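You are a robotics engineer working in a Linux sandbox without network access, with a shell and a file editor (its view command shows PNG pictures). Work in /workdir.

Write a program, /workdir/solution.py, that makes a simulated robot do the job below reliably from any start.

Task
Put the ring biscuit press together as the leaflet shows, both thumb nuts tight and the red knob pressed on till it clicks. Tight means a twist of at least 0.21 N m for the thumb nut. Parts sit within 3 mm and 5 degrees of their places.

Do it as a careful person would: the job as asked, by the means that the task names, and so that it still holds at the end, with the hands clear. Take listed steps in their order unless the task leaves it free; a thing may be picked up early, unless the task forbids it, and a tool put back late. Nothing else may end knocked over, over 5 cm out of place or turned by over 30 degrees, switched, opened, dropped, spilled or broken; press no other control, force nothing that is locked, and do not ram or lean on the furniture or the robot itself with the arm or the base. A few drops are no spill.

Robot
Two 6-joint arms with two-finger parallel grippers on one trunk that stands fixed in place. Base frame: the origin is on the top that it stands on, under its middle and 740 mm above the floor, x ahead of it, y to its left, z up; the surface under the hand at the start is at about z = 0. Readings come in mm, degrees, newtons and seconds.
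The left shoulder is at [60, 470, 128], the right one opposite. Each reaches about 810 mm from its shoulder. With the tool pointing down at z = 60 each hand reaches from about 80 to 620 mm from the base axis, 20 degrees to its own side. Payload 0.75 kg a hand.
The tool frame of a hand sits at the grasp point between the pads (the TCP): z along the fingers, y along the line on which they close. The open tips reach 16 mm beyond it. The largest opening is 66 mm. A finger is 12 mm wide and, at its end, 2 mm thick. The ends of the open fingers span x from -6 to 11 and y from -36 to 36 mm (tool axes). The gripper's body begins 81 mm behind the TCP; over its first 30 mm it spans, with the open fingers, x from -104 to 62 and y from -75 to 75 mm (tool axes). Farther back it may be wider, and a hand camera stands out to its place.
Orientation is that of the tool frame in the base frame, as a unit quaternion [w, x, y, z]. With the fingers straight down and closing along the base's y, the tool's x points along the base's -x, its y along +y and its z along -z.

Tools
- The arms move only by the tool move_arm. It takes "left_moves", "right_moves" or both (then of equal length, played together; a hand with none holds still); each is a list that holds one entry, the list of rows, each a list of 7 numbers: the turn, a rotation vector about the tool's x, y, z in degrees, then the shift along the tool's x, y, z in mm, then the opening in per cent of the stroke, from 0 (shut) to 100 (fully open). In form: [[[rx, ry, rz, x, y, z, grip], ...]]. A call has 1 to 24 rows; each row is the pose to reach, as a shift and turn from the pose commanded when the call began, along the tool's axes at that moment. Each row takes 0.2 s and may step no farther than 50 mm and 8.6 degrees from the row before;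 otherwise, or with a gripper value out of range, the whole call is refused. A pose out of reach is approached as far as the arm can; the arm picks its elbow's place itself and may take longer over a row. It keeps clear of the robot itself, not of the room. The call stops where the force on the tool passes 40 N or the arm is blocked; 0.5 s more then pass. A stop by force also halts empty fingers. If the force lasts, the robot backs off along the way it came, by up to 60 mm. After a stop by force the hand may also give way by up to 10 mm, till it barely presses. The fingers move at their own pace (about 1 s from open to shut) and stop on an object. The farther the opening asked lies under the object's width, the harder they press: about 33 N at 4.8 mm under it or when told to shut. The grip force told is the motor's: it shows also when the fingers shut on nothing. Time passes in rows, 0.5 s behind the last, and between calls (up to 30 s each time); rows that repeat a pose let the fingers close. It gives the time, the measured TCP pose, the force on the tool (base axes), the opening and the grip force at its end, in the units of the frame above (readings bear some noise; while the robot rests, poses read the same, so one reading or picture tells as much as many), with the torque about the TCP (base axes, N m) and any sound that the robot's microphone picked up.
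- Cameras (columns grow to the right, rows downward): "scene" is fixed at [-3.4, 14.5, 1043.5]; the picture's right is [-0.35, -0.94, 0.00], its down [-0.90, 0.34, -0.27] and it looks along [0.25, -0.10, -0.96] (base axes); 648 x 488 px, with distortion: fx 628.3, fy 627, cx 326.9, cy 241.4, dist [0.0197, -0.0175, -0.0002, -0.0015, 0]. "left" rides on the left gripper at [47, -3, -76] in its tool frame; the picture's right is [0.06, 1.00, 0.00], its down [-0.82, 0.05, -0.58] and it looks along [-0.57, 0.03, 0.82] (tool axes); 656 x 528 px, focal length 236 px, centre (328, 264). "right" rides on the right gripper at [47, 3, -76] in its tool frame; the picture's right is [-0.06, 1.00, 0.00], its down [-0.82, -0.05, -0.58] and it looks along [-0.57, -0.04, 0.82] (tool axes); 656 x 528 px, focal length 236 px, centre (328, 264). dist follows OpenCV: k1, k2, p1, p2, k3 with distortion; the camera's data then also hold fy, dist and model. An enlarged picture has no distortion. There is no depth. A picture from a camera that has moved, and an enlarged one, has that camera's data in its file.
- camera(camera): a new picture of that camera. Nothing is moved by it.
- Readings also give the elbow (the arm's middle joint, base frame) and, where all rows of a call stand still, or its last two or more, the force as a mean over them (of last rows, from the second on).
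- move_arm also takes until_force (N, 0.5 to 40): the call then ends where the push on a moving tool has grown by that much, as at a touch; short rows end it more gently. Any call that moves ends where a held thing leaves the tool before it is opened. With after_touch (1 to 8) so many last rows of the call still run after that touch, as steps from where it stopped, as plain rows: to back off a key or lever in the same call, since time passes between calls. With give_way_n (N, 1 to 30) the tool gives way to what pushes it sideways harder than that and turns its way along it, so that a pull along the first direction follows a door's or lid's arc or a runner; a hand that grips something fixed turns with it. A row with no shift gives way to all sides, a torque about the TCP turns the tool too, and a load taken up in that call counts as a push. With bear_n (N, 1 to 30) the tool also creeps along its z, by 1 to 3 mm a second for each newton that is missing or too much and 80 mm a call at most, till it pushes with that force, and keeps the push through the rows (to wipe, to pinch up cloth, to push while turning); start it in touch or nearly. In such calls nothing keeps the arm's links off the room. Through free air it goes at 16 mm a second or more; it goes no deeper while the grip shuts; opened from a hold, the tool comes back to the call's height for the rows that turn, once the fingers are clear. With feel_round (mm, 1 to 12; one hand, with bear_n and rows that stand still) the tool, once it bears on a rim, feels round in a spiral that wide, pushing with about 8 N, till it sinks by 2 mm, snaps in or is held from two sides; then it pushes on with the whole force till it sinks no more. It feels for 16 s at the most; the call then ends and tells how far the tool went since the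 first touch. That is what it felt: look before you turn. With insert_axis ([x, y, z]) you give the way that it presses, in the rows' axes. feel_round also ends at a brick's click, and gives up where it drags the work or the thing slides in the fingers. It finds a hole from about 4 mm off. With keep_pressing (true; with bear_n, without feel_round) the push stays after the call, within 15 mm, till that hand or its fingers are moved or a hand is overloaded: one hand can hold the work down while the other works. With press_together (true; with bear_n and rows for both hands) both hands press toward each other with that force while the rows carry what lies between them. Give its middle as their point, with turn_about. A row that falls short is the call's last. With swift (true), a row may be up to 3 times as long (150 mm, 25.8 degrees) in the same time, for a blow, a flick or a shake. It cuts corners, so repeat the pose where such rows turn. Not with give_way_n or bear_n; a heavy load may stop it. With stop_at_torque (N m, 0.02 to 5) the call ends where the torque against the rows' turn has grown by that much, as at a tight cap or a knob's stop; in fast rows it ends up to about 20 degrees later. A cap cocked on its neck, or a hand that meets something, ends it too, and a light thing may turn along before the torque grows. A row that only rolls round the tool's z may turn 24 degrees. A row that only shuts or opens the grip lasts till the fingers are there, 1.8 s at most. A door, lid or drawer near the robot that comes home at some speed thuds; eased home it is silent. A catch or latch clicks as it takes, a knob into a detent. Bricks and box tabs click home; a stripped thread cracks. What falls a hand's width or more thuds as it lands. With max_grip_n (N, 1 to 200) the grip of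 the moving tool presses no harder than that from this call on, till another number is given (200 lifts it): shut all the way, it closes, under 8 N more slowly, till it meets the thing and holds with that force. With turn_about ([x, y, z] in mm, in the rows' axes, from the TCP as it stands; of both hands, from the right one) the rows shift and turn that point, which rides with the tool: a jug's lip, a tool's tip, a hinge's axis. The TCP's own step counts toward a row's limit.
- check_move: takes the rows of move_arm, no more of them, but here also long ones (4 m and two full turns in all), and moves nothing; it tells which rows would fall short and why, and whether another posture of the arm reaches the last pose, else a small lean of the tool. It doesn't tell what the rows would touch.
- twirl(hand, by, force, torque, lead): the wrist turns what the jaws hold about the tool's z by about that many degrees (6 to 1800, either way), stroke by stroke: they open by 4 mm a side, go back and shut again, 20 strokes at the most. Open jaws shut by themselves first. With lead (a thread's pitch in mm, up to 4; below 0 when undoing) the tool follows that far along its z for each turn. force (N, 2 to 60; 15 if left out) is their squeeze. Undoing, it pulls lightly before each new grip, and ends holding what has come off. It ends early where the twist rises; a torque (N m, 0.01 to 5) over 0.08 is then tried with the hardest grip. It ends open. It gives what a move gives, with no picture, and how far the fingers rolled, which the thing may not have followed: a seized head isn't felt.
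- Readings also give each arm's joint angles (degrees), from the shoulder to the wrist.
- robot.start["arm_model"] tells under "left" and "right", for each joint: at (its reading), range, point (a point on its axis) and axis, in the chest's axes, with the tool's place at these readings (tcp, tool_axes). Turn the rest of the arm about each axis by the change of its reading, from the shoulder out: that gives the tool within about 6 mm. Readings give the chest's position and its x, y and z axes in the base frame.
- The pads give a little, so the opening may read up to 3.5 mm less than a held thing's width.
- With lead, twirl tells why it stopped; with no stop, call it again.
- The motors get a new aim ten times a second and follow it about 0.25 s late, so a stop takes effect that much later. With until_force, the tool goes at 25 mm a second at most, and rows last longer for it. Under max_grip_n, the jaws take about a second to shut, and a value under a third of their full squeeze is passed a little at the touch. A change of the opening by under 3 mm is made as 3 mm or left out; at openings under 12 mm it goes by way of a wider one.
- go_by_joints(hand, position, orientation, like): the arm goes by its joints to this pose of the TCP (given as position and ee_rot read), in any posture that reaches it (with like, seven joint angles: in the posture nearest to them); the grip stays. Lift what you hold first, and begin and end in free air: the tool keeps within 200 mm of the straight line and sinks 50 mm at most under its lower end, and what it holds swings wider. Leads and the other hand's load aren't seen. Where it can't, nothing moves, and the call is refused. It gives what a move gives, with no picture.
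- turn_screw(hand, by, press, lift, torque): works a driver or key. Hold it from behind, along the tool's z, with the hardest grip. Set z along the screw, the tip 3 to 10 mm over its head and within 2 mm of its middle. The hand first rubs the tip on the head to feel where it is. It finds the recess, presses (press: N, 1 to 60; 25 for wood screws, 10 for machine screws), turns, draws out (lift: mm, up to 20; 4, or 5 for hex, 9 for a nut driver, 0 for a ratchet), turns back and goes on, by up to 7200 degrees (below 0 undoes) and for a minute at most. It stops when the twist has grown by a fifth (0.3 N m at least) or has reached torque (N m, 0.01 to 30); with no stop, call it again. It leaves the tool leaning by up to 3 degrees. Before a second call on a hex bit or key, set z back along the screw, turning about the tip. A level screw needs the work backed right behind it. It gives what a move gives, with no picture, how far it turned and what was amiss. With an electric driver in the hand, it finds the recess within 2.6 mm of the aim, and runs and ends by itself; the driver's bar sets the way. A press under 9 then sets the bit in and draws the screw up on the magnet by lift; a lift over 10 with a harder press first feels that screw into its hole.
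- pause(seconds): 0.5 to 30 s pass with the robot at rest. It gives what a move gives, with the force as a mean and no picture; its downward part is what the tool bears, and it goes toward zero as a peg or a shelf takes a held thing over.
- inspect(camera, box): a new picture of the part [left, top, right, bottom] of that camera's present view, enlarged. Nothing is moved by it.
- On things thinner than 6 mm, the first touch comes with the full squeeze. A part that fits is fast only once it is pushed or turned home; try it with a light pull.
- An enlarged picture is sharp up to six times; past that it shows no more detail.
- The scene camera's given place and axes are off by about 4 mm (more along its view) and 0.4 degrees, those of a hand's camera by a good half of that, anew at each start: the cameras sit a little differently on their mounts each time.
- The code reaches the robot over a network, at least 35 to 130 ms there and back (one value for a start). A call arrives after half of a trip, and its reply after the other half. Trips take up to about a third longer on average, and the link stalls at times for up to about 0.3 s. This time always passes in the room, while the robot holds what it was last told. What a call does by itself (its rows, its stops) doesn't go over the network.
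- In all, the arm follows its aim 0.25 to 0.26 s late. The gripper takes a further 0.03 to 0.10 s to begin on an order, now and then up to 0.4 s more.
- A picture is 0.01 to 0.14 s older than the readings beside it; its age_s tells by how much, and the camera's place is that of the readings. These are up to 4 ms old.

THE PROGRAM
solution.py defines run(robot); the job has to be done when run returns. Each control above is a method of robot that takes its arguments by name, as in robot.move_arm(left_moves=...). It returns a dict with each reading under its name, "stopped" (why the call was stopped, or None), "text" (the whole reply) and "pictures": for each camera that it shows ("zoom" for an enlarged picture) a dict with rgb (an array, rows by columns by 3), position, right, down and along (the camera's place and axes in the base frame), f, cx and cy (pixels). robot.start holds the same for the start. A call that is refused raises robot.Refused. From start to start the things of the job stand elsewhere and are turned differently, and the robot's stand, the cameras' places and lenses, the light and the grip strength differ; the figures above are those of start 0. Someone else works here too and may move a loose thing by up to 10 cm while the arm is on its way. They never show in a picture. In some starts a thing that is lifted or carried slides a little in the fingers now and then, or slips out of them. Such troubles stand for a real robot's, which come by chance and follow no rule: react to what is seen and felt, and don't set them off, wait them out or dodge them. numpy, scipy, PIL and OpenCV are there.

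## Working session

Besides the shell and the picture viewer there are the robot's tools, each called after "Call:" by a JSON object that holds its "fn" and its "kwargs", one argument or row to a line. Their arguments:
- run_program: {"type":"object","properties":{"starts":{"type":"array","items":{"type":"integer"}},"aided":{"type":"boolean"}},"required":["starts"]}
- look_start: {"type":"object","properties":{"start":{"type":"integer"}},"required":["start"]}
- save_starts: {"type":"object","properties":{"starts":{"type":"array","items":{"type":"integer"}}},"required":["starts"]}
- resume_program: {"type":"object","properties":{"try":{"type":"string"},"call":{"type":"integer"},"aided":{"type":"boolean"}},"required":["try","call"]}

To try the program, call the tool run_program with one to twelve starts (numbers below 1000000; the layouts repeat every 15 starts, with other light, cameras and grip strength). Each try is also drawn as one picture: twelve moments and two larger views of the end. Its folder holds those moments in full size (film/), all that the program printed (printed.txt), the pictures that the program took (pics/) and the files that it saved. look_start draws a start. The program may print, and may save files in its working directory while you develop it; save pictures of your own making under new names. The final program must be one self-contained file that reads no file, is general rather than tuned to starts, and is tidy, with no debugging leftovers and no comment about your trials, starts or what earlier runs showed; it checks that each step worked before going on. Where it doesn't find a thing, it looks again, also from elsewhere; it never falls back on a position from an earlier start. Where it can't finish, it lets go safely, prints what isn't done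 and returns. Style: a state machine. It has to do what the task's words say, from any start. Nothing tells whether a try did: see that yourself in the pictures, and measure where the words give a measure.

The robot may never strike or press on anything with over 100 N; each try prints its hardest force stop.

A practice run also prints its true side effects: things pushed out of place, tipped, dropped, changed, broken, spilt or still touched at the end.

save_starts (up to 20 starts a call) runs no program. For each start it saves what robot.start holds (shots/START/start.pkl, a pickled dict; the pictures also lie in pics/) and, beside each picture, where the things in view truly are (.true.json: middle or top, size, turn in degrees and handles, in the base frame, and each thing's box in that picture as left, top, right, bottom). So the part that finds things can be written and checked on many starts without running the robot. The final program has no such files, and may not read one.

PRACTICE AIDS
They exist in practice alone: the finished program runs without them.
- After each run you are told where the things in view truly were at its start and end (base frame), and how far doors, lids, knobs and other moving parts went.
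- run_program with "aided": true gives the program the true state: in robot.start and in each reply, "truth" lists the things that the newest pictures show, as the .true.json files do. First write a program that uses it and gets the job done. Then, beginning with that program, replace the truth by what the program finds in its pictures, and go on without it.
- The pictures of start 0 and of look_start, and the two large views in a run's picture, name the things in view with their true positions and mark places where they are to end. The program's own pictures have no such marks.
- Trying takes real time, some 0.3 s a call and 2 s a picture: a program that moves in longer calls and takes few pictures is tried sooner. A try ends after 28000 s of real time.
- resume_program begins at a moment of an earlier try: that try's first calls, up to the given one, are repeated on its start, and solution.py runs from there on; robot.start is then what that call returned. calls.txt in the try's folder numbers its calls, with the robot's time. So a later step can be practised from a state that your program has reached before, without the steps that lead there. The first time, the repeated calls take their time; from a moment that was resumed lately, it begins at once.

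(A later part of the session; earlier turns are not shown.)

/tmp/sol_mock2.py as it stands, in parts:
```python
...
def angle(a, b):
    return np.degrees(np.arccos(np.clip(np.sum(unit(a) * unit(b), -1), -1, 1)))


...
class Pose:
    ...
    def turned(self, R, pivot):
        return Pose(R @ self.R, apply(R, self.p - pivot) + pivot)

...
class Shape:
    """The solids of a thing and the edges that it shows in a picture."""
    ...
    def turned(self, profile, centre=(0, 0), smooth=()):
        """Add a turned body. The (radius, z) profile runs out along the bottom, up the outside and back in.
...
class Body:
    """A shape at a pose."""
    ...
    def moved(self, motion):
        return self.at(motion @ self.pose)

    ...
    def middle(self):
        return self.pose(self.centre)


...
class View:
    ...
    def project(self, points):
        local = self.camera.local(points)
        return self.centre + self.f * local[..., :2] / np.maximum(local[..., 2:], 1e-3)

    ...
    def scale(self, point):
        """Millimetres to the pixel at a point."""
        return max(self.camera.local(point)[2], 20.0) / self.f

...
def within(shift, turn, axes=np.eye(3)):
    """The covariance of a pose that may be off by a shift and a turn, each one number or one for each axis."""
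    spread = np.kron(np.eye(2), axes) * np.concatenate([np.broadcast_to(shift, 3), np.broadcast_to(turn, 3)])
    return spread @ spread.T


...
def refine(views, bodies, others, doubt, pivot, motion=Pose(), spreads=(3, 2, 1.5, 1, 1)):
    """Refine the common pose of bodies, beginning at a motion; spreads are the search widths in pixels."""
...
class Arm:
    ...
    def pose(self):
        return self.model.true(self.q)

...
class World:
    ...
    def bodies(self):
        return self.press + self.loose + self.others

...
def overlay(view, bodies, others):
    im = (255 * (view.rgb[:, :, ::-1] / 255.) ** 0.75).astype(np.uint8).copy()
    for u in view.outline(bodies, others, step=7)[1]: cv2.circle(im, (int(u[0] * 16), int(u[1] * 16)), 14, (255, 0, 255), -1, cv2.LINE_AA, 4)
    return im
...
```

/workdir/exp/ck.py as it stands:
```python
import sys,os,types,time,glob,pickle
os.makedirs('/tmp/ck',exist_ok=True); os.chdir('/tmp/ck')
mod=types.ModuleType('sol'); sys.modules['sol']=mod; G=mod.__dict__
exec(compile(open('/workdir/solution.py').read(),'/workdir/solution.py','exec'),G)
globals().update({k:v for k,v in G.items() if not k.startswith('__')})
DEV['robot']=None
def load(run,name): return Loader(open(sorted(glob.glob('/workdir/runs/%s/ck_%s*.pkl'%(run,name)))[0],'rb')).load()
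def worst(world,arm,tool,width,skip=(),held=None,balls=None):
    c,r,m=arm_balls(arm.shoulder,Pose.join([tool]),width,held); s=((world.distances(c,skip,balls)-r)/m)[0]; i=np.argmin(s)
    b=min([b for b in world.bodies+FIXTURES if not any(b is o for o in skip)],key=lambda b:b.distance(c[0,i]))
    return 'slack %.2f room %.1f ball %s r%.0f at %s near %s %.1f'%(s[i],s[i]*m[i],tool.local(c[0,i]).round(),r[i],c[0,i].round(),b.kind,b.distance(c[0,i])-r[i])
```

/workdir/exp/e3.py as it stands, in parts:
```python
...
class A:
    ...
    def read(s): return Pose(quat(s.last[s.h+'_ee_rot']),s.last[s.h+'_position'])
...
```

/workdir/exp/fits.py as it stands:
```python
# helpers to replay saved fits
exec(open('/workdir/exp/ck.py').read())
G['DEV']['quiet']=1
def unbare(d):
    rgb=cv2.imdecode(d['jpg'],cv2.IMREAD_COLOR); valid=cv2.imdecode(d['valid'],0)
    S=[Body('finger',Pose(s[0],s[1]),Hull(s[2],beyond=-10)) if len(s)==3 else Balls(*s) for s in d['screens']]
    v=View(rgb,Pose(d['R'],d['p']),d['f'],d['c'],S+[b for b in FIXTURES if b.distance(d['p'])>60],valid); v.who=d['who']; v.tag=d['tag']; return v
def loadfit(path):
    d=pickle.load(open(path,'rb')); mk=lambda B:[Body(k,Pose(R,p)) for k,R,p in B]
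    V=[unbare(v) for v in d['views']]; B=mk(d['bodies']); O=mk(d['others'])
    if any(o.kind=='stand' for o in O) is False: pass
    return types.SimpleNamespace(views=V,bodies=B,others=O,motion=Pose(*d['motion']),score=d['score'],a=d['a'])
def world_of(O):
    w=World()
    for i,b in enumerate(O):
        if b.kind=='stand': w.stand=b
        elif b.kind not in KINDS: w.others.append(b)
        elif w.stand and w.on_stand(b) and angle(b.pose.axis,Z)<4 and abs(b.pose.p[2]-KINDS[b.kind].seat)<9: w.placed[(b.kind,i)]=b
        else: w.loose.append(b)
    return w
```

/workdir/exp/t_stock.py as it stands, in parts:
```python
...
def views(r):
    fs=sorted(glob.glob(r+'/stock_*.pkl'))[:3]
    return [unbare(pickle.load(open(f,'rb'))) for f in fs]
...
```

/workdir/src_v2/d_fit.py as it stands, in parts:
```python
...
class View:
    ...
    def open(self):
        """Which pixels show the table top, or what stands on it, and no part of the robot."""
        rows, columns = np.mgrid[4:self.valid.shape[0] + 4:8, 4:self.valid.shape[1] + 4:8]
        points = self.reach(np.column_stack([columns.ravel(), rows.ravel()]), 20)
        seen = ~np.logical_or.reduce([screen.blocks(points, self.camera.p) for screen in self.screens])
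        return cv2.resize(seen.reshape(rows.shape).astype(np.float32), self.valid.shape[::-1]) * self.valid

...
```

```bash
cd /workdir && cat src/b_shapes.py src/d_fit.py
```

```text
# ---------------------------------------------------------------- shapes

def slab(start, step, low, high):
    """Where rays start + t * step lie between two bounds, as an interval of t."""
    step = np.where(np.abs(step) < 1e-9, 1e-9, step)
    a, b = (low - start) / step, (high - start) / step
    return np.minimum(a, b), np.maximum(a, b)


def disc(start, step, centre, radius):
    """Where rays lie within a circle of the xy plane, as an interval of t."""
    ox, oy = start[:, 0] - centre[0], start[:, 1] - centre[1]
    a = step[:, 0] ** 2 + step[:, 1] ** 2 + 1e-12
    b = (ox * step[:, 0] + oy * step[:, 1]) / a
    square = b * b - (ox * ox + oy * oy - radius * radius) / a
    root = np.sqrt(np.maximum(square, 0))
    return np.where(square > 0, -b - root, np.inf), np.where(square > 0, -b + root, -np.inf)


def line_points(a, b, out, spacing):
    count = max(int(norm(b - a) / spacing), 1)
    points = a + np.outer((np.arange(count) + 0.5) / count, b - a)
    return points, np.tile(unit(b - a), (count, 1)), np.tile(out, (count, 1))


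class Solid:
    """An upright prism: a disc (size is its radius) or a rectangle (size: half sides), with round holes."""

    def __init__(self, size, low, high, centre=(0, 0), holes=()):
        self.size, self.low, self.high = size, low, high
        self.centre, self.holes = np.array(centre, float), holes
        self.round = np.isscalar(size)

    def rims(self, spare):
        """Points round both ends, so much outside."""
        ring = level(np.arange(16) * 22.5)[:, :2] if self.round else np.array([(1, 1), (1, -1), (-1, -1), (-1, 1)])
        return np.array([(*(self.centre + (self.size + spare) * way), z) for way in ring
                         for z in (self.low - spare, self.high + spare)])

    def blocks(self, start, step):
        near, far = slab(start[:, 2], step[:, 2], self.low, self.high)
        spans = [disc(start, step, self.centre, self.size)] if self.round else [
            slab(start[:, i] - self.centre[i], step[:, i], -self.size[i], self.size[i]) for i in (0, 1)]
        for a, b in spans + [(0.0, 1.0)]:
            near, far = np.maximum(near, a), np.minimum(far, b)
        hit = near < far
        for centre, radius in self.holes:
            a, b = disc(start, step, centre, radius)
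            hit &= ~((a <= near) & (b >= far))
        return hit

    def distance(self, points):
        """Signed distance of points."""
        aside = points[..., :2] - self.centre
        up = np.maximum(self.low - points[..., 2], points[..., 2] - self.high)
        if self.round:
            sides = [np.hypot(aside[..., 0], aside[..., 1]) - self.size, up]
        else:
            sides = [np.abs(aside[..., 0]) - self.size[0], np.abs(aside[..., 1]) - self.size[1], up]
        for centre, radius in self.holes:
            sides[0] = np.maximum(sides[0], radius - norm(points[..., :2] - centre))
        return np.sqrt(sum(np.maximum(s, 0) ** 2 for s in sides)) + np.minimum(np.maximum.reduce(sides), 0)


class Shape:
    """The solids of a thing and the edges that it shows in a picture."""

    def __init__(self):
        self.solids, self.rings, self.walls, self.lines, self.fillets = [], [], [], [], []
        self.low, self.high = np.full(3, np.inf), np.full(3, -np.inf)

    def add(self, solid):
        self.solids.append(solid)
        self.low = np.minimum(self.low, [*(solid.centre - solid.size), solid.low])
        self.high = np.maximum(self.high, [*(solid.centre + solid.size), solid.high])

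    def turned(self, profile, centre=(0, 0), smooth=()):
        """Add a turned body. The (radius, z) profile runs out along the bottom, up the outside and back in.
        The corners listed in smooth show only where they are the outline."""
        points = np.array(profile, float)
        for i, point in enumerate(points):
            before, after = points[i - 1], points[(i + 1) % len(points)]
            normals = [unit([d[1], -d[0]]) for d in (point - before, after - point)]
            if point[0] > 0:
                self.rings.append((centre, point, normals, i in smooth))
            if normals[1][0] > 0.05:
                self.walls.append((centre, point, after, normals[1]))
        heights = np.unique(points[:, 1])
        for low, high in zip(heights, heights[1:]):
            radii = sorted(min(np.interp([low, high], *np.array(sorted([a[::-1], b[::-1]], key=tuple)).T))
                           for a, b in zip(points, np.roll(points, -1, 0))
                           if min(a[1], b[1]) <= low and max(a[1], b[1]) >= high)
            holes = [(centre, radii[0])] if radii[0] > 0 else []
            self.add(Solid(radii[-1], low, high, centre, holes))
        return self

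    def plate(self, length, width, height, holes=(), fillet=0.0, feet=0.0):
        """Add a plate that stands on z = 0; holes are (x, radius) along its middle line."""
        half, middle = np.array([length, width, height - feet]) / 2, Z * (height + feet) / 2
        for along in range(3):
            i, j = [k for k in range(3) if k != along]
            for a, b in ((1, 1), (1, -1), (-1, 1), (-1, -1)):
                first, second, reach = np.eye(3)[i] * a, np.eye(3)[j] * b, np.eye(3)[along] * (half - fillet)
                at = middle + (first + second) * (half - fillet)
                (self.fillets if fillet else self.lines).append((at - reach, at + reach, first, second, fillet))
        for x, radius in holes:
            for z, face in ((0, -1), (height, 1)):
                self.rings.append(((x, 0), np.array([radius, z]), [np.array([-1, 0]), np.array([0, face])], False))
        shave = 0.3 * fillet
        self.add(Solid(half[:2] - shave, 0, height - shave, holes=[((x, 0), r) for x, r in holes]))
        return self

    def edges(self, eye, spacing):
        """Points on the edges that face an eye, with their tangents and the directions out of the solid."""
        found = []
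        for centre, (radius, z), normals, smooth in self.rings:
            count = max(int(2 * np.pi * radius / spacing), 10)
            turn = (np.arange(count) + 0.5) * 2 * np.pi / count
            radial = np.stack([np.cos(turn), np.sin(turn), 0 * turn], 1)
            points = radial * radius + [centre[0], centre[1], z]
            faces = [radial * n[0] + Z * n[1] for n in normals]
            front = [np.sum(face * (eye - points), 1) > 0 for face in faces]
            keep = front[0] ^ front[1] if smooth else front[0] | front[1]
            tangents = np.stack([-radial[:, 1], radial[:, 0], 0 * turn], 1)
            found.append((points[keep], tangents[keep], unit(faces[0] + faces[1])[keep]))
        for centre, a, b, normal in self.walls:
            to_eye = eye - [centre[0], centre[1], a[1]]
            cosine = (a[0] - to_eye[2] * normal[1] / normal[0]) / max(np.hypot(*to_eye[:2]), 1e-6)
            if abs(cosine) < 1:
                for side in (1, -1):
                    radial = level(heading(to_eye) + side * np.degrees(np.arccos(cosine)))
                    ends = [radial * r + [centre[0], centre[1], z] for r, z in (a, b)]
                    found.append(line_points(*ends, radial * normal[0] + Z * normal[1], spacing))
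        for a, b, first, second, _ in self.lines:
            if max(first @ (eye - a), second @ (eye - a)) > 0:
                found.append(line_points(a, b, unit(first + second), spacing))
        for a, b, first, second, radius in self.fillets:
            u, v = first @ (eye - a), second @ (eye - a)
            if u * v < 0:
                out = unit(first * abs(v) + second * abs(u))
                found.append(line_points(a + radius * out, b + radius * out, out, spacing))
        return [np.concatenate(part) for part in zip(*found)]

    def blocks(self, start, step):
        return np.logical_or.reduce([solid.blocks(start, step) for solid in self.solids])

    def distance(self, points):
        return np.minimum.reduce([solid.distance(points) for solid in self.solids])


class Hull:
    """A convex shape. Of its outline, only what lies beyond a given z is taken for an edge."""

    def __init__(self, corners, beyond=-np.inf):
        self.hull, self.beyond = ConvexHull(corners), beyond
        self.planes = self.hull.equations
        self.low, self.high = self.hull.min_bound, self.hull.max_bound

    def edges(self, eye, spacing):
        front = self.planes[:, :3] @ eye + self.planes[:, 3] > 0
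        found = []
        for face in np.flatnonzero(front):
            for k, beside in enumerate(self.hull.neighbors[face]):
                if not front[beside]:
                    a, b = self.hull.points[np.delete(self.hull.simplices[face], k)]
                    found.append(line_points(a, b, unit(self.planes[face, :3] + self.planes[beside, :3]), spacing))
        points, tangents, outs = [np.concatenate(part) for part in zip(*found or [np.zeros((3, 0, 3))])]
        keep = points[:, 2] > self.beyond
        return points[keep], tangents[keep], outs[keep]

    def blocks(self, start, step):
        height, rate = start @ self.planes[:, :3].T + self.planes[:, 3], step @ self.planes[:, :3].T
        crossing = -height / np.where(np.abs(rate) < 1e-9, 1e-9, rate)
        near, far = np.where(rate < 0, crossing, 0).max(1), np.where(rate >= 0, crossing, 1).min(1)
        return np.maximum(near, 0) < np.minimum(far, 1)

    def distance(self, points):
        return (points @ self.planes[:, :3].T + self.planes[:, 3]).max(-1)


class Body:
    """A shape at a pose."""

    def __init__(self, kind, pose, shape=None):
        self.kind, self.pose, self.shape = kind, pose, shape or SHAPES[kind]
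        self.centre = (self.shape.low + self.shape.high) / 2
        self.radius = norm(self.shape.high - self.centre)

    def at(self, pose):
        return Body(self.kind, pose, self.shape)

    def moved(self, motion):
        return self.at(motion @ self.pose)

    def blocks(self, points, eye):
        """Which points the body hides from an eye."""
        rays, to_middle = eye - points, self.middle - points
        along = np.clip(np.sum(rays * to_middle, 1) / np.sum(rays * rays, 1), 0, 1)
        hidden = norm(to_middle - rays * along[:, None]) < self.radius
        if hidden.any():
            hidden[hidden] = self.shape.blocks(self.pose.local(points[hidden]), rays[hidden] @ self.pose.R)
        return hidden

    def distance(self, points):
        return self.shape.distance(self.pose.local(points))

    @property
    def middle(self):
        return self.pose(self.centre)


# ---------------------------------------------------------------- pictures and edge fitting

EDGE, BINS, TONE_STEP = 0.09, 8, 0.001
COLOURS = ('print', 'green', 'red', 'brass', 'blue', 'steel', 'white', 'black')


def bins_of(across, down):
    return np.round(np.arctan2(down, across) * (BINS / np.pi)) % BINS


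def packed(shares):
    """Shares from 0 to 1 as bytes."""
    return cv2.convertScaleAbs(shares, alpha=255)


def in_bands(maps_of, image, margin, height=200):
    """Maps of a picture, worked out band by band to spare memory; margin rows beside a band bear on it."""
    maps = None
    for top in range(0, len(image), height):
        above = min(top, margin)
        band = np.stack(maps_of(image[top - above:top + height + margin]))
        maps = np.empty((len(band), *image.shape[:2]), np.uint8) if maps is None else maps
        maps[:, top:top + height] = band[:, above:above + height]
    return maps


def edge_maps(tone):
    """How clear an edge there is at each pixel, for each bin of its normal's direction."""
    slopes = [cv2.split(cv2.Sobel(tone, cv2.CV_32F, *order, scale=TONE_STEP / 4)) for order in ((1, 0), (0, 1))]
    xx, xy, yy = (sum(a * b for a, b in zip(slopes[i], slopes[j])) for i, j in ((0, 0), (0, 1), (1, 1)))
    maps = []
    for c, s, _ in level(np.arange(BINS) * 180 / BINS).astype(np.float32):
        across = c * c * xx + 2 * c * s * xy + s * s * yy
        share = across / (xx + yy + 1e-9)
        maps.append(packed(across / (across + EDGE ** 2) * share * share * share))
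    return maps


def colour_maps(rgb, glare):
    """How well each pixel fits each of the COLOURS. In a bright picture, black may be lighter by the glare."""
    red, green, blue = cv2.split(np.log(cv2.GaussianBlur(rgb, (0, 0), 1.0) + np.float32(8)))
    warm, cool = red - green, blue - green
    tint = np.hypot(warm - 0.02, cool + 0.06)
    ridge = cv2.morphologyEx(green + red, cv2.MORPH_TOPHAT, np.ones((7, 7), np.uint8))
    shine = cv2.dilate(ramp(ridge, 0.25, 0.6) * ramp(tint, 0.6, 0.4), np.ones((5, 5), np.uint8))
    ink = cv2.morphologyEx(green, cv2.MORPH_BLACKHAT, np.ones((9, 9), np.uint8))
    ink = cv2.blur(ramp(ink, 0.1, 0.3) * ramp(tint, 0.3, 0.2) * ramp(green + ink, 4.2, 4.5), (41, 41))
    paints = {'print': ramp(ink, 0.01, 0.05) * ramp(tint, 0.3, 0.2),
              'green': ramp(-warm - cool, 0.3, 0.45) * ramp(-warm, 0.08, 0.18), 'red': ramp(warm, 0.5, 0.7),
              'brass': ramp(cool, -0.54, -0.68) * ramp(np.abs(warm - 0.2), 0.45, 0.35),
              'blue': ramp(cool - warm, 0.2, 0.35) * ramp(cool, -0.05, 0.05),
              'steel': np.maximum(shine, ramp(tint, 0.33, 0.23) * ramp(green, 3.9, 4.2)),
              'white': ramp(tint, 0.24, 0.14) * ramp(green, 4.15, 4.45),
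              'black': ramp(tint, 0.35, 0.22) * ramp(green - glare, 4.4, 4.1)}
    return [packed(paints[name]) for name in COLOURS]


class View:
    """A pinhole picture; the camera pose's axes are the picture's right, down and viewing direction."""

    def __init__(self, rgb, camera, f, centre, screens=(), valid=None):
        self.rgb, self.camera, self.f, self.centre = rgb, camera, f, np.array(centre, float)
        self.screens = list(screens)
        self.valid = np.ones(rgb.shape[:2], np.uint8) if valid is None else valid

    @cached_property
    def tone(self):
        """The picture on a scale where dark and bright edges count alike, in steps of TONE_STEP."""
        scale = np.int16(np.log(np.arange(256) + 20) / TONE_STEP + 0.5)
        return cv2.GaussianBlur(cv2.LUT(self.rgb, scale), (0, 0), 0.7)

    @cached_property
    def maps(self):
        """How clear an edge there is at each pixel, for each direction of its normal; in five ever halved sizes."""
        maps, sizes = in_bands(edge_maps, self.tone, 1) * cv2.erode(self.valid, np.ones((5, 5), np.uint8)), []
        for _ in range(5):
            halved = np.stack([cv2.dilate(each, np.ones((2, 2), np.uint8))[1::2, 1::2] for each in maps])
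            for each in maps:
                cv2.GaussianBlur(each, (0, 0), 0.8, each)
            sizes, maps = sizes + [maps], halved
        return sizes

    @cached_property
    def paints(self):
        """How well each pixel fits each colour; not at all where it shows a part of the robot."""
        rows, columns = np.mgrid[4:self.valid.shape[0] + 4:8, 4:self.valid.shape[1] + 4:8]
        points = self.reach(np.column_stack([columns.ravel(), rows.ravel()]), 20)
        seen = ~np.logical_or.reduce([screen.blocks(points, self.camera.p) for screen in self.screens])
        seen = cv2.resize(packed(seen.reshape(rows.shape) * 1.0), self.valid.shape[::-1]) * self.valid
        glare = max(np.log(np.median(self.rgb[::2, ::2, 1]) + 8) - 4.7, 0)
        maps = in_bands(partial(colour_maps, glare=float(glare)), self.rgb, 32)
        return {name: cv2.multiply(each, seen, each, 1 / 255) for name, each in zip(COLOURS, maps)}

    def cast(self, poses, points):
        """Columns and rows of the same points at each of many poses."""
        lens = np.array([[self.f, 0, self.centre[0]], [0, self.f, self.centre[1]], [0, 0, 1]]) @ self.camera.R.T
        maps = lens @ np.concatenate([poses.R, (poses.p - self.camera.p)[..., None]], -1)
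        ends = np.column_stack([points, np.ones(len(points))]).T
        u, v, depth = (maps.reshape(-1, 4).astype(np.float32) @ ends.astype(np.float32)).reshape(
            len(poses), 3, -1).swapaxes(0, 1)
        depth = np.maximum(depth, 1)
        return u / depth, v / depth

    def paint(self, name, bodies):
        """How well each pixel fits a colour, but for those that known parts, or the stand, account for."""
        paint = self.paints[name] / np.float32(255)
        for body in [body for body in bodies if body.kind in (*KINDS, 'stand')]:
            for solid in body.shape.solids[2 * (body.kind == 'stand' and name != 'green'):]:
                points = body.pose(solid.rims(1.5))
                if self.camera.local(points)[:, 2].min() > 20:
                    cv2.fillConvexPoly(paint, cv2.convexHull(np.int32(self.project(points))), 0.1)
        return paint

    def response(self, u, v, bins, blur):
        """How clear an edge there is within about blur pixels of each point, for a bin of its normal's direction."""
        halvings = int(np.clip(np.round(np.log2(blur)), 0, 4))
        maps = self.maps[halvings]
        u, v = (u + 0.5) / 2 ** halvings - 0.5, (v + 0.5) / 2 ** halvings - 0.5
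        u[(v < 0) | (v > maps.shape[1] - 1)] = -9
        v += bins * maps.shape[1]
        return cv2.remap(maps.reshape(-1, maps.shape[2]), u, v, cv2.INTER_NEAREST, borderValue=64) / np.float32(255)

    def project(self, points):
        local = self.camera.local(points)
        return self.centre + self.f * local[..., :2] / np.maximum(local[..., 2:], 1e-3)

    def reach(self, pixels, height):
        """Where the lines of sight through pixels come down to a height."""
        rays = np.column_stack([(pixels - self.centre) / self.f, np.ones(len(pixels))]) @ self.camera.R.T
        return self.camera.p + rays * (self.camera.p[2] - height) / np.maximum(-rays[:, 2:], 1e-3)

    def hidden(self, points, bodies):
        """Which points lie behind one of the bodies or the arms."""
        return np.logical_or.reduce([body.blocks(points, self.camera.p) for body in [*bodies, *self.screens]]
                                    + [~self.inside(self.project(points))])

    def inside(self, pixels, margin=2):
        size = np.array(self.valid.shape[::-1])
        within = np.all((pixels >= margin) & (pixels < size - 1 - margin), -1)
        index = np.clip(pixels, 0, size - 1).astype(int)
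        return within & (self.valid[index[..., 1], index[..., 0]] > 0)

    def scale(self, point):
        """Millimetres to the pixel at a point."""
        return max(self.camera.local(point)[2], 20.0) / self.f

    def outline(self, bodies, others=(), step=5.0):
        """Visible edge points of bodies: their places, pixels and normals in the picture."""
        eye, found = self.camera.p, []
        for body in bodies:
            spacing = max(step * self.scale(body.middle), 0.5)
            points, tangents, outs = body.shape.edges(body.pose.local(eye), spacing)
            found.append((body.pose(points), tangents @ body.pose.R.T, outs @ body.pose.R.T))
        points, tangents, outs = [np.concatenate(part) for part in zip(*found)]
        keep = self.inside(self.project(points)) & (self.camera.local(points)[:, 2] > 10)
        points, tangents, lifted = points[keep], tangents[keep], (points + 0.25 * outs)[keep]
        for body in [*bodies, *others, *self.screens]:
            keep = ~body.blocks(lifted, eye)
            points, tangents, lifted = points[keep], tangents[keep], lifted[keep]
        pixels = self.project(points)
        along = unit(self.project(points + 0.05 * tangents) - pixels)
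        return points, pixels, np.stack([-along[:, 1], along[:, 0]], 1)

    def slopes(self, points, normals, pivot):
        """How far edge points move along their normals in the picture with a shift and a turn about a pivot."""
        local = self.camera.local(points)
        slope = np.column_stack([normals, -np.sum(normals * local[:, :2], 1) / local[:, 2]])
        pull = (slope * self.f / local[:, 2:]) @ self.camera.R.T
        return np.hstack([pull, np.radians(np.cross(points - pivot, pull))])

    def contrast(self, pixels, normals, reach):
        """Edge strength along each normal, at offsets -reach ... reach pixels."""
        offsets = np.arange(-reach - 1, reach + 2, dtype=float)
        line = pixels[:, None] + normals[:, None] * offsets[None, :, None]
        along = np.stack([normals[:, 1], -normals[:, 0]], 1)[:, None]
        tone = sum(cv2.remap(self.tone, (line + along * t).astype(np.float32), None, cv2.INTER_LINEAR,
                             borderMode=cv2.BORDER_REPLICATE) for t in (-1.5, 0, 1.5)) * (TONE_STEP / 3)
        return np.linalg.norm(tone[:, 2:] - tone[:, :-2], axis=2) * self.inside(line[:, 1:-1], 1)

    def match(self, pixels, normals, spread):
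        """For each edge point the offset to the likeliest edge in the picture, and how clear that edge is."""
        reach = int(np.ceil(2.2 * spread)) + 2
        strength = self.contrast(pixels, normals, reach)
        before, here, after = strength[:, :-2], strength[:, 1:-1], strength[:, 2:]
        peak = (here >= before) & (here > after)
        offsets = np.arange(1 - reach, reach) + 0.5 * (after - before) / np.maximum(2 * here - before - after, 1e-6)
        clear = np.where(peak, here ** 2 / (here ** 2 + EDGE ** 2), 0)
        best = np.argmax(clear * np.exp(-0.5 * (np.where(peak, offsets, 0) / spread) ** 2), 1)
        rows = np.arange(len(pixels))
        return np.where(peak[rows, best], offsets[rows, best], 0), clear[rows, best]


class Fit:
    """A rigid motion that lays bodies on their edges in pictures. The score is the share of edge points that agree;
    doubt is the covariance of the shift (mm) and turn (degrees) at the pivot."""

    def __init__(self, motion=Pose(), score=0.0, count=0, doubt=None, pivot=None):
        self.motion, self.score, self.count, self.doubt, self.pivot = motion, score, count, doubt, pivot
        self.worth = score * count / (count + 20)


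def within(shift, turn, axes=np.eye(3)):
    """The covariance of a pose that may be off by a shift and a turn, each one number or one for each axis."""
    spread = np.kron(np.eye(2), axes) * np.concatenate([np.broadcast_to(shift, 3), np.broadcast_to(turn, 3)])
    return spread @ spread.T


def motion_of(change, pivot):
    return Pose().turned(rot(change[..., 3:]), pivot).shifted(change[..., :3])


def change_of(motion, pivot):
    return np.concatenate([motion(pivot) - pivot, rotvec(motion.R)])


def refine(views, bodies, others, doubt, pivot, motion=Pose(), spreads=(3, 2, 1.5, 1, 1)):
    """Refine the common pose of bodies, beginning at a motion; spreads are the search widths in pixels."""
    prior, fit = np.linalg.inv(doubt), Fit()
    for spread in spreads:
        moved, centre, seen = [body.moved(motion) for body in bodies], motion(pivot), []
        for view in views:
            points, pixels, normals = view.outline(moved, others)
            if len(points):
                seen.append((view.slopes(points, normals, centre), *view.match(pixels, normals, spread)))
        if sum(len(part[1]) for part in seen) < 12:
            return Fit()
        slopes, offsets, clear = [np.concatenate(part) for part in zip(*seen)]
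        so_far, change = change_of(motion, pivot), np.zeros(6)
        for _ in range(4):
            weights = clear / (1 + ((offsets - slopes @ change) / (0.6 * spread)) ** 2) ** 2 / (2 + 2 * spread ** 2)
            normal = (slopes.T * weights) @ slopes + prior
            change = np.linalg.solve(normal, slopes.T @ (weights * offsets) - prior @ so_far)
        motion = motion_of(change, centre) @ motion
        agree = clear * np.exp(-0.5 * ((offsets - slopes @ change) / 0.9) ** 2)
        fit = Fit(motion, float(agree.mean()), len(agree), np.linalg.inv(normal), pivot)
    return fit


def locate(views, bodies, others, doubt, pivot=None):
    """Fit bodies whose pose is in doubt: a swarm of poses is bred on ever finer edge maps, and its best are refined."""
    pivot = bodies[0].middle if pivot is None else pivot
    outlines = [(view, *outline) for view in views for outline in [view.outline(bodies, others)] if len(outline[0])]
    count = sum(len(points) for _, points, _, _ in outlines)
    if count < 12:
        return Fit()
    slopes = np.vstack([view.slopes(points, normals, pivot) for view, points, _, normals in outlines])
    metric, prior, skip = slopes.T @ slopes / count, np.linalg.inv(doubt), count // 200 + 1
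    random, swarm = np.random.default_rng(0), np.zeros((1, 6))
    blur = np.sqrt(np.trace(metric @ doubt))
    jitter = 1.5 * doubt
    for blur in np.geomspace(np.clip(blur / 2.5, 1.5, 16), 1.2, 6):
        young = swarm[random.integers(len(swarm), size=1200)]
        swarm = np.vstack([swarm, young + random.normal(size=young.shape) @ np.linalg.cholesky(jitter).T])
        motions = motion_of(swarm, pivot)
        scores = sum(view.response(*view.cast(motions, points[::skip]), bins_of(*normals[::skip].T), blur).sum(1)
                     for view, points, _, normals in outlines) * skip / count
        swarm = swarm[np.argsort(0.004 * np.sum(swarm @ prior * swarm, 1) - scores)[:40]]
        jitter = np.linalg.inv(2 * prior + 2 * metric / blur ** 2)
    starts = [np.zeros(6)]
    for change in swarm:
        if all((change - start) @ metric @ (change - start) > 2 for start in starts) and len(starts) < 4:
            starts.append(change)
    fits = [refine(views, bodies, others, doubt, pivot, motion_of(start, pivot)) for start in starts]
    return max(fits, key=lambda fit: fit.worth)


def relocate(views, body, others, doubt, guesses, expected):
    """Fit a body from other guesses at its motion. The expected fit stands unless one of these is clearly better."""
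    best, bar = expected, expected.worth + 0.06
    for guess in guesses:
        fit = locate(views, [body.moved(guess)], others, doubt)
        if fit.worth > bar:
            best, bar, fit.motion = fit, fit.worth, fit.motion @ guess
    return best
```

```bash
cd /workdir && cat src/y_dev.py | sed -n 1,139p; ls runs/*/f*knob.pkl | wc -l; grep -h -E "(inspect_part|check_hold)_knob" runs/0{2,3}*/log.txt | awk '{print $5,$8}' | head -0; for d in runs/0{23,24,33}_start*; do echo -n "$d: "; grep -E "inspect_part_knob" $d/log.txt | head -1 | awk '{printf "%s %s ", $5, $8}'; grep -E "check_hold_knob" $d/log.txt | head -1 | awk '{printf "%s %s ", $5, $8}'; echo; done
```

```text
# ---------------------------------------------------------------- DEV ONLY
import pickle, time, os, sys, traceback, functools, base64, zlib
np.set_printoptions(precision=2, suppress=True, linewidth=200)
DEV = dict(n=0, calls=0, clock=0.0, t0=time.time(), truth=None, state='')
NAMES = {'press stand': 'stand', 'catch dish': 'dish', 'wide yoke': 'yoke', 'die cup': 'cup', 'ring die': 'die', 'dough barrel': 'barrel', 'plunger': 'plunger',
         'spacer sleeve': 'sleeve', 'narrow bridge': 'bridge', 'thumb nut': 'nut', 'palm knob': 'knob', 'draining board': 'board', 'peg board': 'board', 'press leaflet': 'leaflet'}
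def log(*a):
    with open('log.txt', 'a') as f: print('[%d %.0fs %.0f]' % (DEV['calls'], DEV['clock'], time.time() - DEV['t0']), *a, file=f)
_call = Rig.call
def call(self, name, **kw):
    r = _call(self, name, **kw); DEV['calls'] += 1
    if 'clock' in r: DEV['clock'] = r['clock']
    if r.get('truth'): DEV['truth'] = r['truth']
    if name != 'inspect':
        with open('moves.txt', 'a') as f: print(DEV['calls'], DEV['state'], {k: v for k, v in kw.items() if 'moves' not in k}, [len(v[0]) for k, v in kw.items() if 'moves' in k], r['text'].replace('\n', ' | '), file=f)
        if r['stopped']: log('STOPPED', r['stopped'])
        for k in r:
            if 'sound' in k or 'heard' in k:
                if r[k]: log('SOUND', k, r[k])
    return r
Rig.call = call
_send = Arm.send
def send(self, commands, *a, **kw):
    q0, s0, t0 = self.q.copy(), joints_for(self.shoulder, self.sent), DEV['clock']
    s = _send(self, commands, *a, **kw)
    with open('ctl.pkl', 'ab') as f: pickle.dump(dict(side=self.side, q0=q0, s0=s0, rows=joints_for(self.shoulder, commands), q=self.q.copy(), F=self.force, T=self.torque, t0=t0, t=DEV['clock'], stopped=s, held=self.held and self.held.kind, state=DEV['state'], kw=kw, lag=self.lag.copy()), f)
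    return s
Arm.send = send
_follow = Arm.follow
def follow(self, rows, *a, **kw):
    s = _follow(self, rows, *a, **kw); T = rows[-1]
    log('   move', self.side[0], len(rows), 'to', T(PAD), 'err', self.pose(PAD) - T(PAD), rotvec(self.pose.R @ T.R.T), 'F', self.force, 'w %.1f' % self.width)
    return s
Arm.follow = follow
_snap = Rig.snap
def snap(self, arm, *a, **kw):
    DEV['truth'] = None
    v = _snap(self, arm, *a, **kw); DEV['n'] += 1; v.tag = DEV['n']; v.who = arm.side if arm else 'scene'
    T = DEV['truth']; T = T['things'] if isinstance(T, dict) else T or []
    for t in T: DEV.setdefault('known', {}).setdefault(NAMES.get(t['name']), []).append((DEV['calls'], t))
    return v
Rig.snap = snap
def overlay(view, bodies, others):
    im = (255 * (view.rgb[:, :, ::-1] / 255.) ** 0.75).astype(np.uint8).copy()
    for u in view.outline(bodies, others, step=7)[1]: cv2.circle(im, (int(u[0] * 16), int(u[1] * 16)), 14, (255, 0, 255), -1, cv2.LINE_AA, 4)
    return im
def bare(v):
    return dict(jpg=cv2.imencode('.jpg', v.rgb, [cv2.IMWRITE_JPEG_QUALITY, 98, cv2.IMWRITE_JPEG_SAMPLING_FACTOR, cv2.IMWRITE_JPEG_SAMPLING_FACTOR_444])[1], valid=cv2.imencode('.png', v.valid)[1], R=v.camera.R, p=v.camera.p, f=v.f, c=v.centre, screens=[(s.pose.R, s.pose.p, s.shape.hull.points) if isinstance(s, Body) else (s.centres, s.radii) for s in v.screens if not any(s is b for b in FIXTURES)], tag=v.tag, who=v.who)
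_locate = locate
def locate(views, bodies, others=(), *a, **kw):
    f = _locate(views, bodies, others, *a, **kw)
    if not views or not hasattr(views[0], 'tag') or DEV.get('quiet'): return f
    moved = [b.moved(f.motion) for b in bodies]; c = f.pivot if f.pivot is not None else bodies[0].middle
    name = 'f%03d_%s_%s' % (views[0].tag, DEV['state'], bodies[0].kind)
    log('  fit', name, [v.who for v in views], 'score %.2f n %d' % (f.score, f.count), 'shift', f.motion(c) - c, 'turn', rotvec(f.motion.R), 'sd', None if f.doubt is None else np.sqrt(np.diag(f.doubt)))
    T = [t for n, t in DEV.get('known', {}).get(bodies[0].kind, []) if n > DEV['calls'] - len(views) - 1]
    if T and bodies[0].kind != 'stand':
        t = min(T, key=lambda t: norm(t['centre'] - moved[0].middle)); log('      truth', t['centre'], 'tilt', t['tilt'], 'yaw', t['yaw'], 'mine-truth', moved[0].middle - t['centre'], 'tilt %.1f' % angle(moved[0].pose.axis, Z))
    cv2.imwrite(name + '.jpg', np.hstack([cv2.resize(overlay(v, moved, others), (int(v.rgb.shape[1] * 528 / v.rgb.shape[0]), 528)) for v in views]))
    pk = lambda B: [(b.kind, b.pose.R, b.pose.p) for b in B if b.kind in SHAPES]
    pickle.dump(dict(views=[bare(v) for v in views], bodies=pk(bodies), others=pk(others), a=a, kw=kw, motion=(f.motion.R, f.motion.p), score=f.score), open(name + '.pkl', 'wb'))
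    return f
_learn = ArmModel.learn
def learn(self, q, fit):
    T = fit.motion.inv() @ self.true(q)
    with open('model.pkl', 'ab') as f: pickle.dump((self.shoulder, q, T.R, T.p, fit.pivot, fit.doubt), f)
    _learn(self, q, fit)
ArmModel.learn = learn
def truth_body(t):
    k = NAMES[t['name']]; b = Body(k, Pose()); R = about(Z, t['yaw'] + (90 if k == 'leaflet' else 0))
    if k in ('stand', 'board', 'leaflet'): return b.at(Pose(R, [*t['centre'][:2], 0]))
    return b.at(Pose(R, np.array(t['centre']) - R @ b.centre))
class Saver(pickle.Pickler):
    def persistent_id(self, o):
        if o is DEV.get('robot'): return ('robot',)
        if isinstance(o, type) and o.__name__ in globals() and globals()[o.__name__] is o and o.__name__ != 'Rotation': return ('class', o.__name__)
        if isinstance(o, (Shape, Hull)):
            for k, s in SHAPES.items():
                if o is s: return ('shape', k)
class Loader(pickle.Unpickler):
    def persistent_load(self, i): return DEV['robot'] if i[0] == 'robot' else globals()[i[1]] if i[0] == 'class' else SHAPES[i[1]]
def describe(b):
    return '%s %s tilt %.0f' % (b.kind, b.middle.round(), angle(b.pose.axis, Z))
def against_truth(world):
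    out = []
    for b in world.bodies:
        T = [t for n, t in DEV.get('known', {}).get(b.kind, [])]
        t = min(T, key=lambda t: norm(t['centre'] - b.middle), default=None)
        out.append(describe(b) + ('' if t is None or b.kind not in KINDS else ' (e%.0f t%.0f)' % (norm(t['centre'] - b.middle), t.get('tilt', 0))))
    log('  world:', '; '.join(out))
_take_stock = Job.take_stock
def take_stock(self, views):
    _take_stock(self, views); against_truth(self.world)
    for v in views:
        if not hasattr(v, 'tag'): continue
        im = v.rgb[:, :, ::-1].copy()
        for b in self.world.bodies:
            for u in v.outline([b], [o for o in self.world.bodies if o is not b], 4)[1]: cv2.circle(im, (int(u[0]), int(u[1])), 1 + im.shape[1] // 1000, (255, 0, 255), -1)
        cv2.imwrite('stock_%03d_%s.jpg' % (v.tag, v.who), im)
        pickle.dump(bare(v), open('stock_%03d_%s.pkl' % (v.tag, v.who), 'wb'))
Job.take_stock = take_stock
def quietly(fn):
    def w(*a, **kw):
        DEV['quiet'] = DEV.get('quiet', 0) + 1
        try: return fn(*a, **kw)
        finally: DEV['quiet'] -= 1
    return w
_find, _weigh = quietly(find), weigh
def find(views, kind, *a, **kw):
    f = _find(views, kind, *a, **kw)
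    log('  find', kind, None if f is None else '%s q %.2f g %.1f %s' % (describe(f.body), f.quality, f.gain, getattr(f.view, 'who', '')))
    return f
def weigh(views, body, *a, **kw):
    f = (_weigh if len(views) == 1 else quietly(_weigh))(views, body, *a, **kw)
    if not DEV.get('quiet'): log('  weigh', describe(f.body), 'q %.2f g %.1f' % (f.quality, f.gain))
    return f
def traced(name):
    fn = getattr(Job, name)
    @functools.wraps(fn)
    def w(self, *a):
        DEV['state'] = name; log('STATE', name, self.step)
        if name in CHECKPOINTS:
            with open('ck_%03d_%s.pkl' % (DEV['calls'], name), 'wb') as f: Saver(f).dump(self)
        try: r = fn(self, *a)
        except Trouble as e: log('TROUBLE', name, e); raise
        except Exception: log('FAULT', traceback.format_exc()); raise
        if name == 'choose' and r == self.reach:
            g = self.grip; put = g.target @ g.in_hand.inv()
            log('  plan', describe(g.part), g.arm.side, 'seat' if g.goal.seat else 'ASIDE tilt %.0f' % angle(g.target.axis, Z), 'cost %.1f' % g.cost, 'pad', g.in_hand.local(PAD), 'lean %.0f' % angle(g.in_hand.axis, -Z), 'pick q', joints_for(g.arm.shoulder, g.pick).round(), 'put q', joints_for(g.arm.shoulder, put).round(), 'at', g.target.p)
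        if name in ('align', 'check_hold') and self.arm.held: log('  in hand: pad', self.arm.held.pose.local(PAD), 'axis', self.arm.held.pose.axis)
        if name in ('verify',) and self.step in self.world.placed: b = self.world.placed[self.step]; log('  placed', self.world.stand.pose.local(b.pose.p), 'tilt %.1f' % angle(b.pose.axis, Z))
        if name == 'reach_nut': t = self.turning; log('  turning', t.arm.side, 'lean', t.lean, 'first', t.first, 'arc', t.arc)
        if name in ('spin', 'tighten'): log('  turned', self.turned[self.step], 'twist %.2f' % self.twist(), np.array(self.twists))
        return r
    setattr(Job, name, w)
_pass_gate = Job.pass_gate
def pass_gate(self, gate, offset):
    r = _pass_gate(self, gate, offset); log('  gate', gate, 'offset', offset, 'height %.1f' % self.height(), r); return r
Job.pass_gate = pass_gate
227
runs/023_start38: f110_inspect_part_knob 0.68 f111_check_hold_knob 0.66 
runs/023_start45: f104_inspect_part_knob 0.57 f105_check_hold_knob 0.64 
runs/023_start47: f107_inspect_part_knob 0.47 f109_check_hold_knob 0.56 
runs/023_start48: f092_inspect_part_knob 0.45 f094_check_hold_knob 0.42 
runs/023_start49: f096_inspect_part_knob 0.50 f098_check_hold_knob 0.66 
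runs/023_start51: f090_inspect_part_knob 0.65 f091_check_hold_knob 0.70 
runs/023_start55: f096_inspect_part_knob 0.68 f097_check_hold_knob 0.64 
runs/023_start58: f094_inspect_part_knob 0.59 f096_check_hold_knob 0.66 
runs/024_start60: f097_inspect_part_knob 0.66 f098_check_hold_knob 0.56 
runs/024_start61: f097_inspect_part_knob 0.70 f098_check_hold_knob 0.60 
runs/024_start62: f092_inspect_part_knob 0.42 f094_check_hold_knob 0.54 
runs/024_start63: f094_inspect_part_knob 0.46 f095_check_hold_knob 0.48 
runs/024_start64: f093_inspect_part_knob 0.56 f095_check_hold_knob 0.63 
runs/024_start68: f099_inspect_part_knob 0.70 f100_check_hold_knob 0.70 
runs/024_start70: f118_inspect_part_knob 0.64 f119_check_hold_knob 0.61 
runs/024_start73: f110_inspect_part_knob 0.61 f111_check_hold_knob 0.71 
runs/033_start102: f091_inspect_part_knob 0.68 f092_check_hold_knob 0.67 
runs/033_start103: f100_inspect_part_knob 0.57 f102_check_hold_knob 0.65 
runs/033_start104: f094_inspect_part_knob 0.37 f095_check_hold_knob 0.37 
runs/033_start105: f098_inspect_part_knob 0.72 f099_check_hold_knob 0.62 
runs/033_start106: f097_inspect_part_knob 0.69 f098_check_hold_knob 0.61 
runs/033_start107: f100_inspect_part_knob 0.47 f102_check_hold_knob 0.55 
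runs/033_start108: f094_inspect_part_knob 0.42 f096_check_hold_knob 0.40 
runs/033_start109: f096_inspect_part_knob 0.56 f098_check_hold_knob 0.65 
runs/033_start113: f092_inspect_part_knob 0.65 f093_check_hold_knob 0.67 
runs/033_start114: f091_inspect_part_knob 0.65 f092_check_hold_knob 0.62 
runs/033_start123: f099_inspect_part_knob 0.44 f100_check_hold_knob 0.40 
runs/033_start129: f104_inspect_part_knob 0.63 f105_check_hold_knob 0.65 
```

```bash
cd /workdir && export OMP_NUM_THREADS=1 OPENBLAS_NUM_THREADS=1 && cat > exp/t_knob0.py <<'E'
exec(open('/workdir/exp/fits.py').read())
import glob
L=['033_start104/f094_inspect_part','033_start108/f094_inspect_part','033_start123/f099_inspect_part','033_start107/f100_inspect_part','023_start48/f092_inspect_part','024_start62/f092_inspect_part']
ims=[]
for n in L:
    f=loadfit('/workdir/runs/%s_knob.pkl'%n); v=f.views[0]; b=f.bodies[0].moved(f.motion)
    raw=(255*(v.rgb[:,:,::-1]/255.)**0.75).astype(np.uint8)
    c=v.project(b.middle[None])[0].astype(int); r=int(32/v.scale(b.middle))
    def crop(im):
        im=cv2.copyMakeBorder(im,r,r,r,r,cv2.BORDER_CONSTANT); return cv2.resize(im[c[1]:c[1]+2*r,c[0]:c[0]+2*r],(400,400),interpolation=cv2.INTER_CUBIC)
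    ims.append(np.vstack([crop(raw),crop(overlay(v,[b],f.others))])); print(n,f.score,angle(b.pose.axis,Z),v.scale(b.middle))
cv2.imwrite('/workdir/knob0.png',np.vstack([np.hstack(ims[:3]),np.hstack(ims[3:])]))
E
python exp/t_knob0.py
```

```text
033_start104/f094_inspect_part 0.3702943169639792 99.79929206143633 0.1548817115179739
033_start108/f094_inspect_part 0.42393362689329117 67.70947644746245 0.15215397612321838
033_start123/f099_inspect_part 0.4369552257783931 67.9877889342146 0.15189753377710496
033_start107/f100_inspect_part 0.47261067226394204 178.93534411223268 0.14839156412228208
023_start48/f092_inspect_part 0.4460131693620369 67.95162662510435 0.15389067068181583
024_start62/f092_inspect_part 0.4249321472962982 178.8770162124392 0.14887299769307344
```

View /workdir/knob0.png

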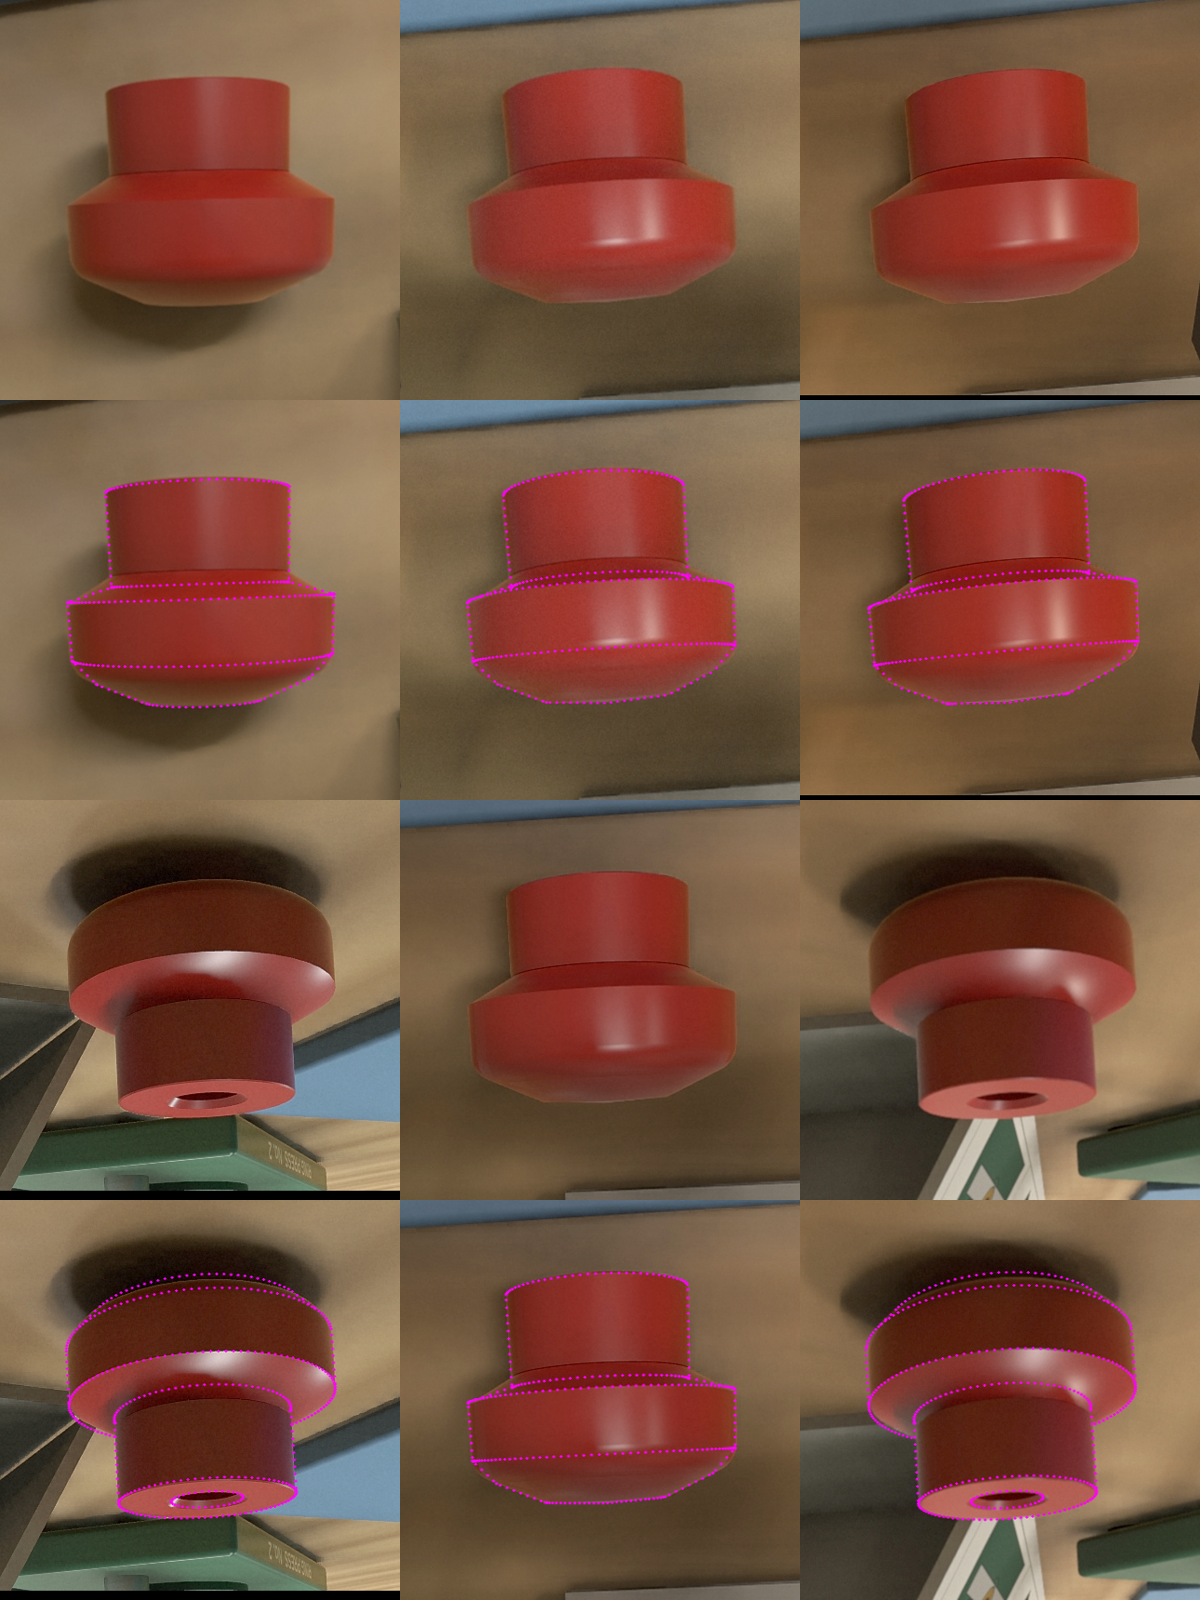

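```bash
cd /workdir && export OMP_NUM_THREADS=1 OPENBLAS_NUM_THREADS=1 && cat > exp/t_knob1.py <<'E'
exec(open('/workdir/exp/fits.py').read())
import glob
L=sorted(glob.glob('/workdir/runs/0[23][34]_start*/f*inspect_part_knob.pkl'))
F=[]
for n in L:
    f=loadfit(n)
    if f.score<0.36: continue
    f.pose=f.motion@f.bodies[0].pose; f.n=n; F.append(f)
print(len(F))
names=['rh','zj','rr','z1','z2','r3','z3','r4','z4','rb']
def shape(p):
    rh,zj,rr,z1,z2,r3,z3,r4,z4,rb=p
    return Shape().turned([(rb,0),(rh,0),(rh,zj),(rr,z1),(rr,z2),(r3,z3),(r4,z4),(0,32),(0,12),(rb,12)],smooth=(4,5,6))
def ev(p,keep=False):
    S=shape(p); out=[]
    for f in F:
        b=Body('knob',f.pose,S)
        fit=refine(f.views,[b],f.others,within(2,3),b.middle,spreads=(3,2,1.5,1) if keep else (1.5,1))
        out.append(fit.score)
        if keep: f.pose=fit.motion@f.pose
    return np.array(out)
p=np.array([14,11.5,21,15.8,24.3,17.5,28,10,31.3,5.7])
print(np.array([f.score for f in F]))
best=ev(p,True); print(best,best.mean())
for step in (0.8,0.4,0.2):
    cur=ev(p,True).mean()
    for i in range(len(p)):
        for sg in (1,-1):
            moved=False
            while True:
                q=p.copy(); q[i]+=sg*step
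                if q[8]>31.95: break
                s=ev(q).mean()
                if s>cur+0.001: p,cur,moved=q,s,True
                else: break
            if moved: break
    print(step,dict(zip(names,p.round(2))),cur,flush=True)
print(ev(p,True))
print([round(float(angle(f.pose.axis,Z))) for f in F])
E
time python exp/t_knob1.py
```

```text
40
[0.68 0.57 0.47 0.46 0.47 0.45 0.44 0.5  0.65 0.68 0.59 0.6  0.66 0.7  0.42 0.44 0.55 0.46 0.56 0.47 0.7  0.64 0.61 0.68 0.57 0.53 0.37 0.72 0.69 0.47 0.46 0.6  0.42 0.43 0.56 0.55 0.65 0.65 0.44
 0.63]
[0.76 0.62 0.64 0.65 0.55 0.69 0.68 0.57 0.73 0.76 0.66 0.67 0.8  0.78 0.6  0.62 0.74 0.63 0.62 0.55 0.8  0.72 0.7  0.79 0.64 0.63 0.61 0.82 0.77 0.66 0.66 0.77 0.67 0.67 0.66 0.67 0.71 0.75 0.68
 0.74] 0.6861441764378774
0.8 {'rh': np.float64(14.0), 'zj': np.float64(11.5), 'rr': np.float64(21.0), 'z1': np.float64(15.8), 'z2': np.float64(24.3), 'r3': np.float64(17.5), 'z3': np.float64(28.0), 'r4': np.float64(10.0), 'z4': np.float64(31.3), 'rb': np.float64(5.7)} 0.6855408451469224
0.4 {'rh': np.float64(14.0), 'zj': np.float64(11.9), 'rr': np.float64(21.0), 'z1': np.float64(15.8), 'z2': np.float64(24.3), 'r3': np.float64(17.9), 'z3': np.float64(27.6), 'r4': np.float64(10.0), 'z4': np.float64(31.3), 'rb': np.float64(5.7)} 0.6944708738034662
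0.2 {'rh': np.float64(14.0), 'zj': np.float64(11.7), 'rr': np.float64(21.0), 'z1': np.float64(16.0), 'z2': np.float64(24.5), 'r3': np.float64(18.3), 'z3': np.float64(27.4), 'r4': np.float64(10.0), 'z4': np.float64(31.3), 'rb': np.float64(5.7)} 0.7351356054949292
[0.78 0.64 0.76 0.76 0.62 0.78 0.78 0.59 0.77 0.79 0.69 0.7  0.79 0.77 0.7  0.72 0.78 0.78 0.63 0.59 0.82 0.75 0.74 0.81 0.69 0.66 0.76 0.82 0.77 0.75 0.75 0.83 0.74 0.74 0.66 0.66 0.73 0.81 0.77
 0.76]
[0, 1, 180, 180, 99, 66, 66, 19, 0, 0, 0, 0, 3, 3, 180, 180, 98, 66, 19, 18, 0, 0, 0, 1, 1, 0, 98, 3, 3, 180, 180, 99, 66, 66, 19, 19, 0, 0, 66, 0]
real	1m30.784s
user	1m30.344s
sys	0m0.421s
```

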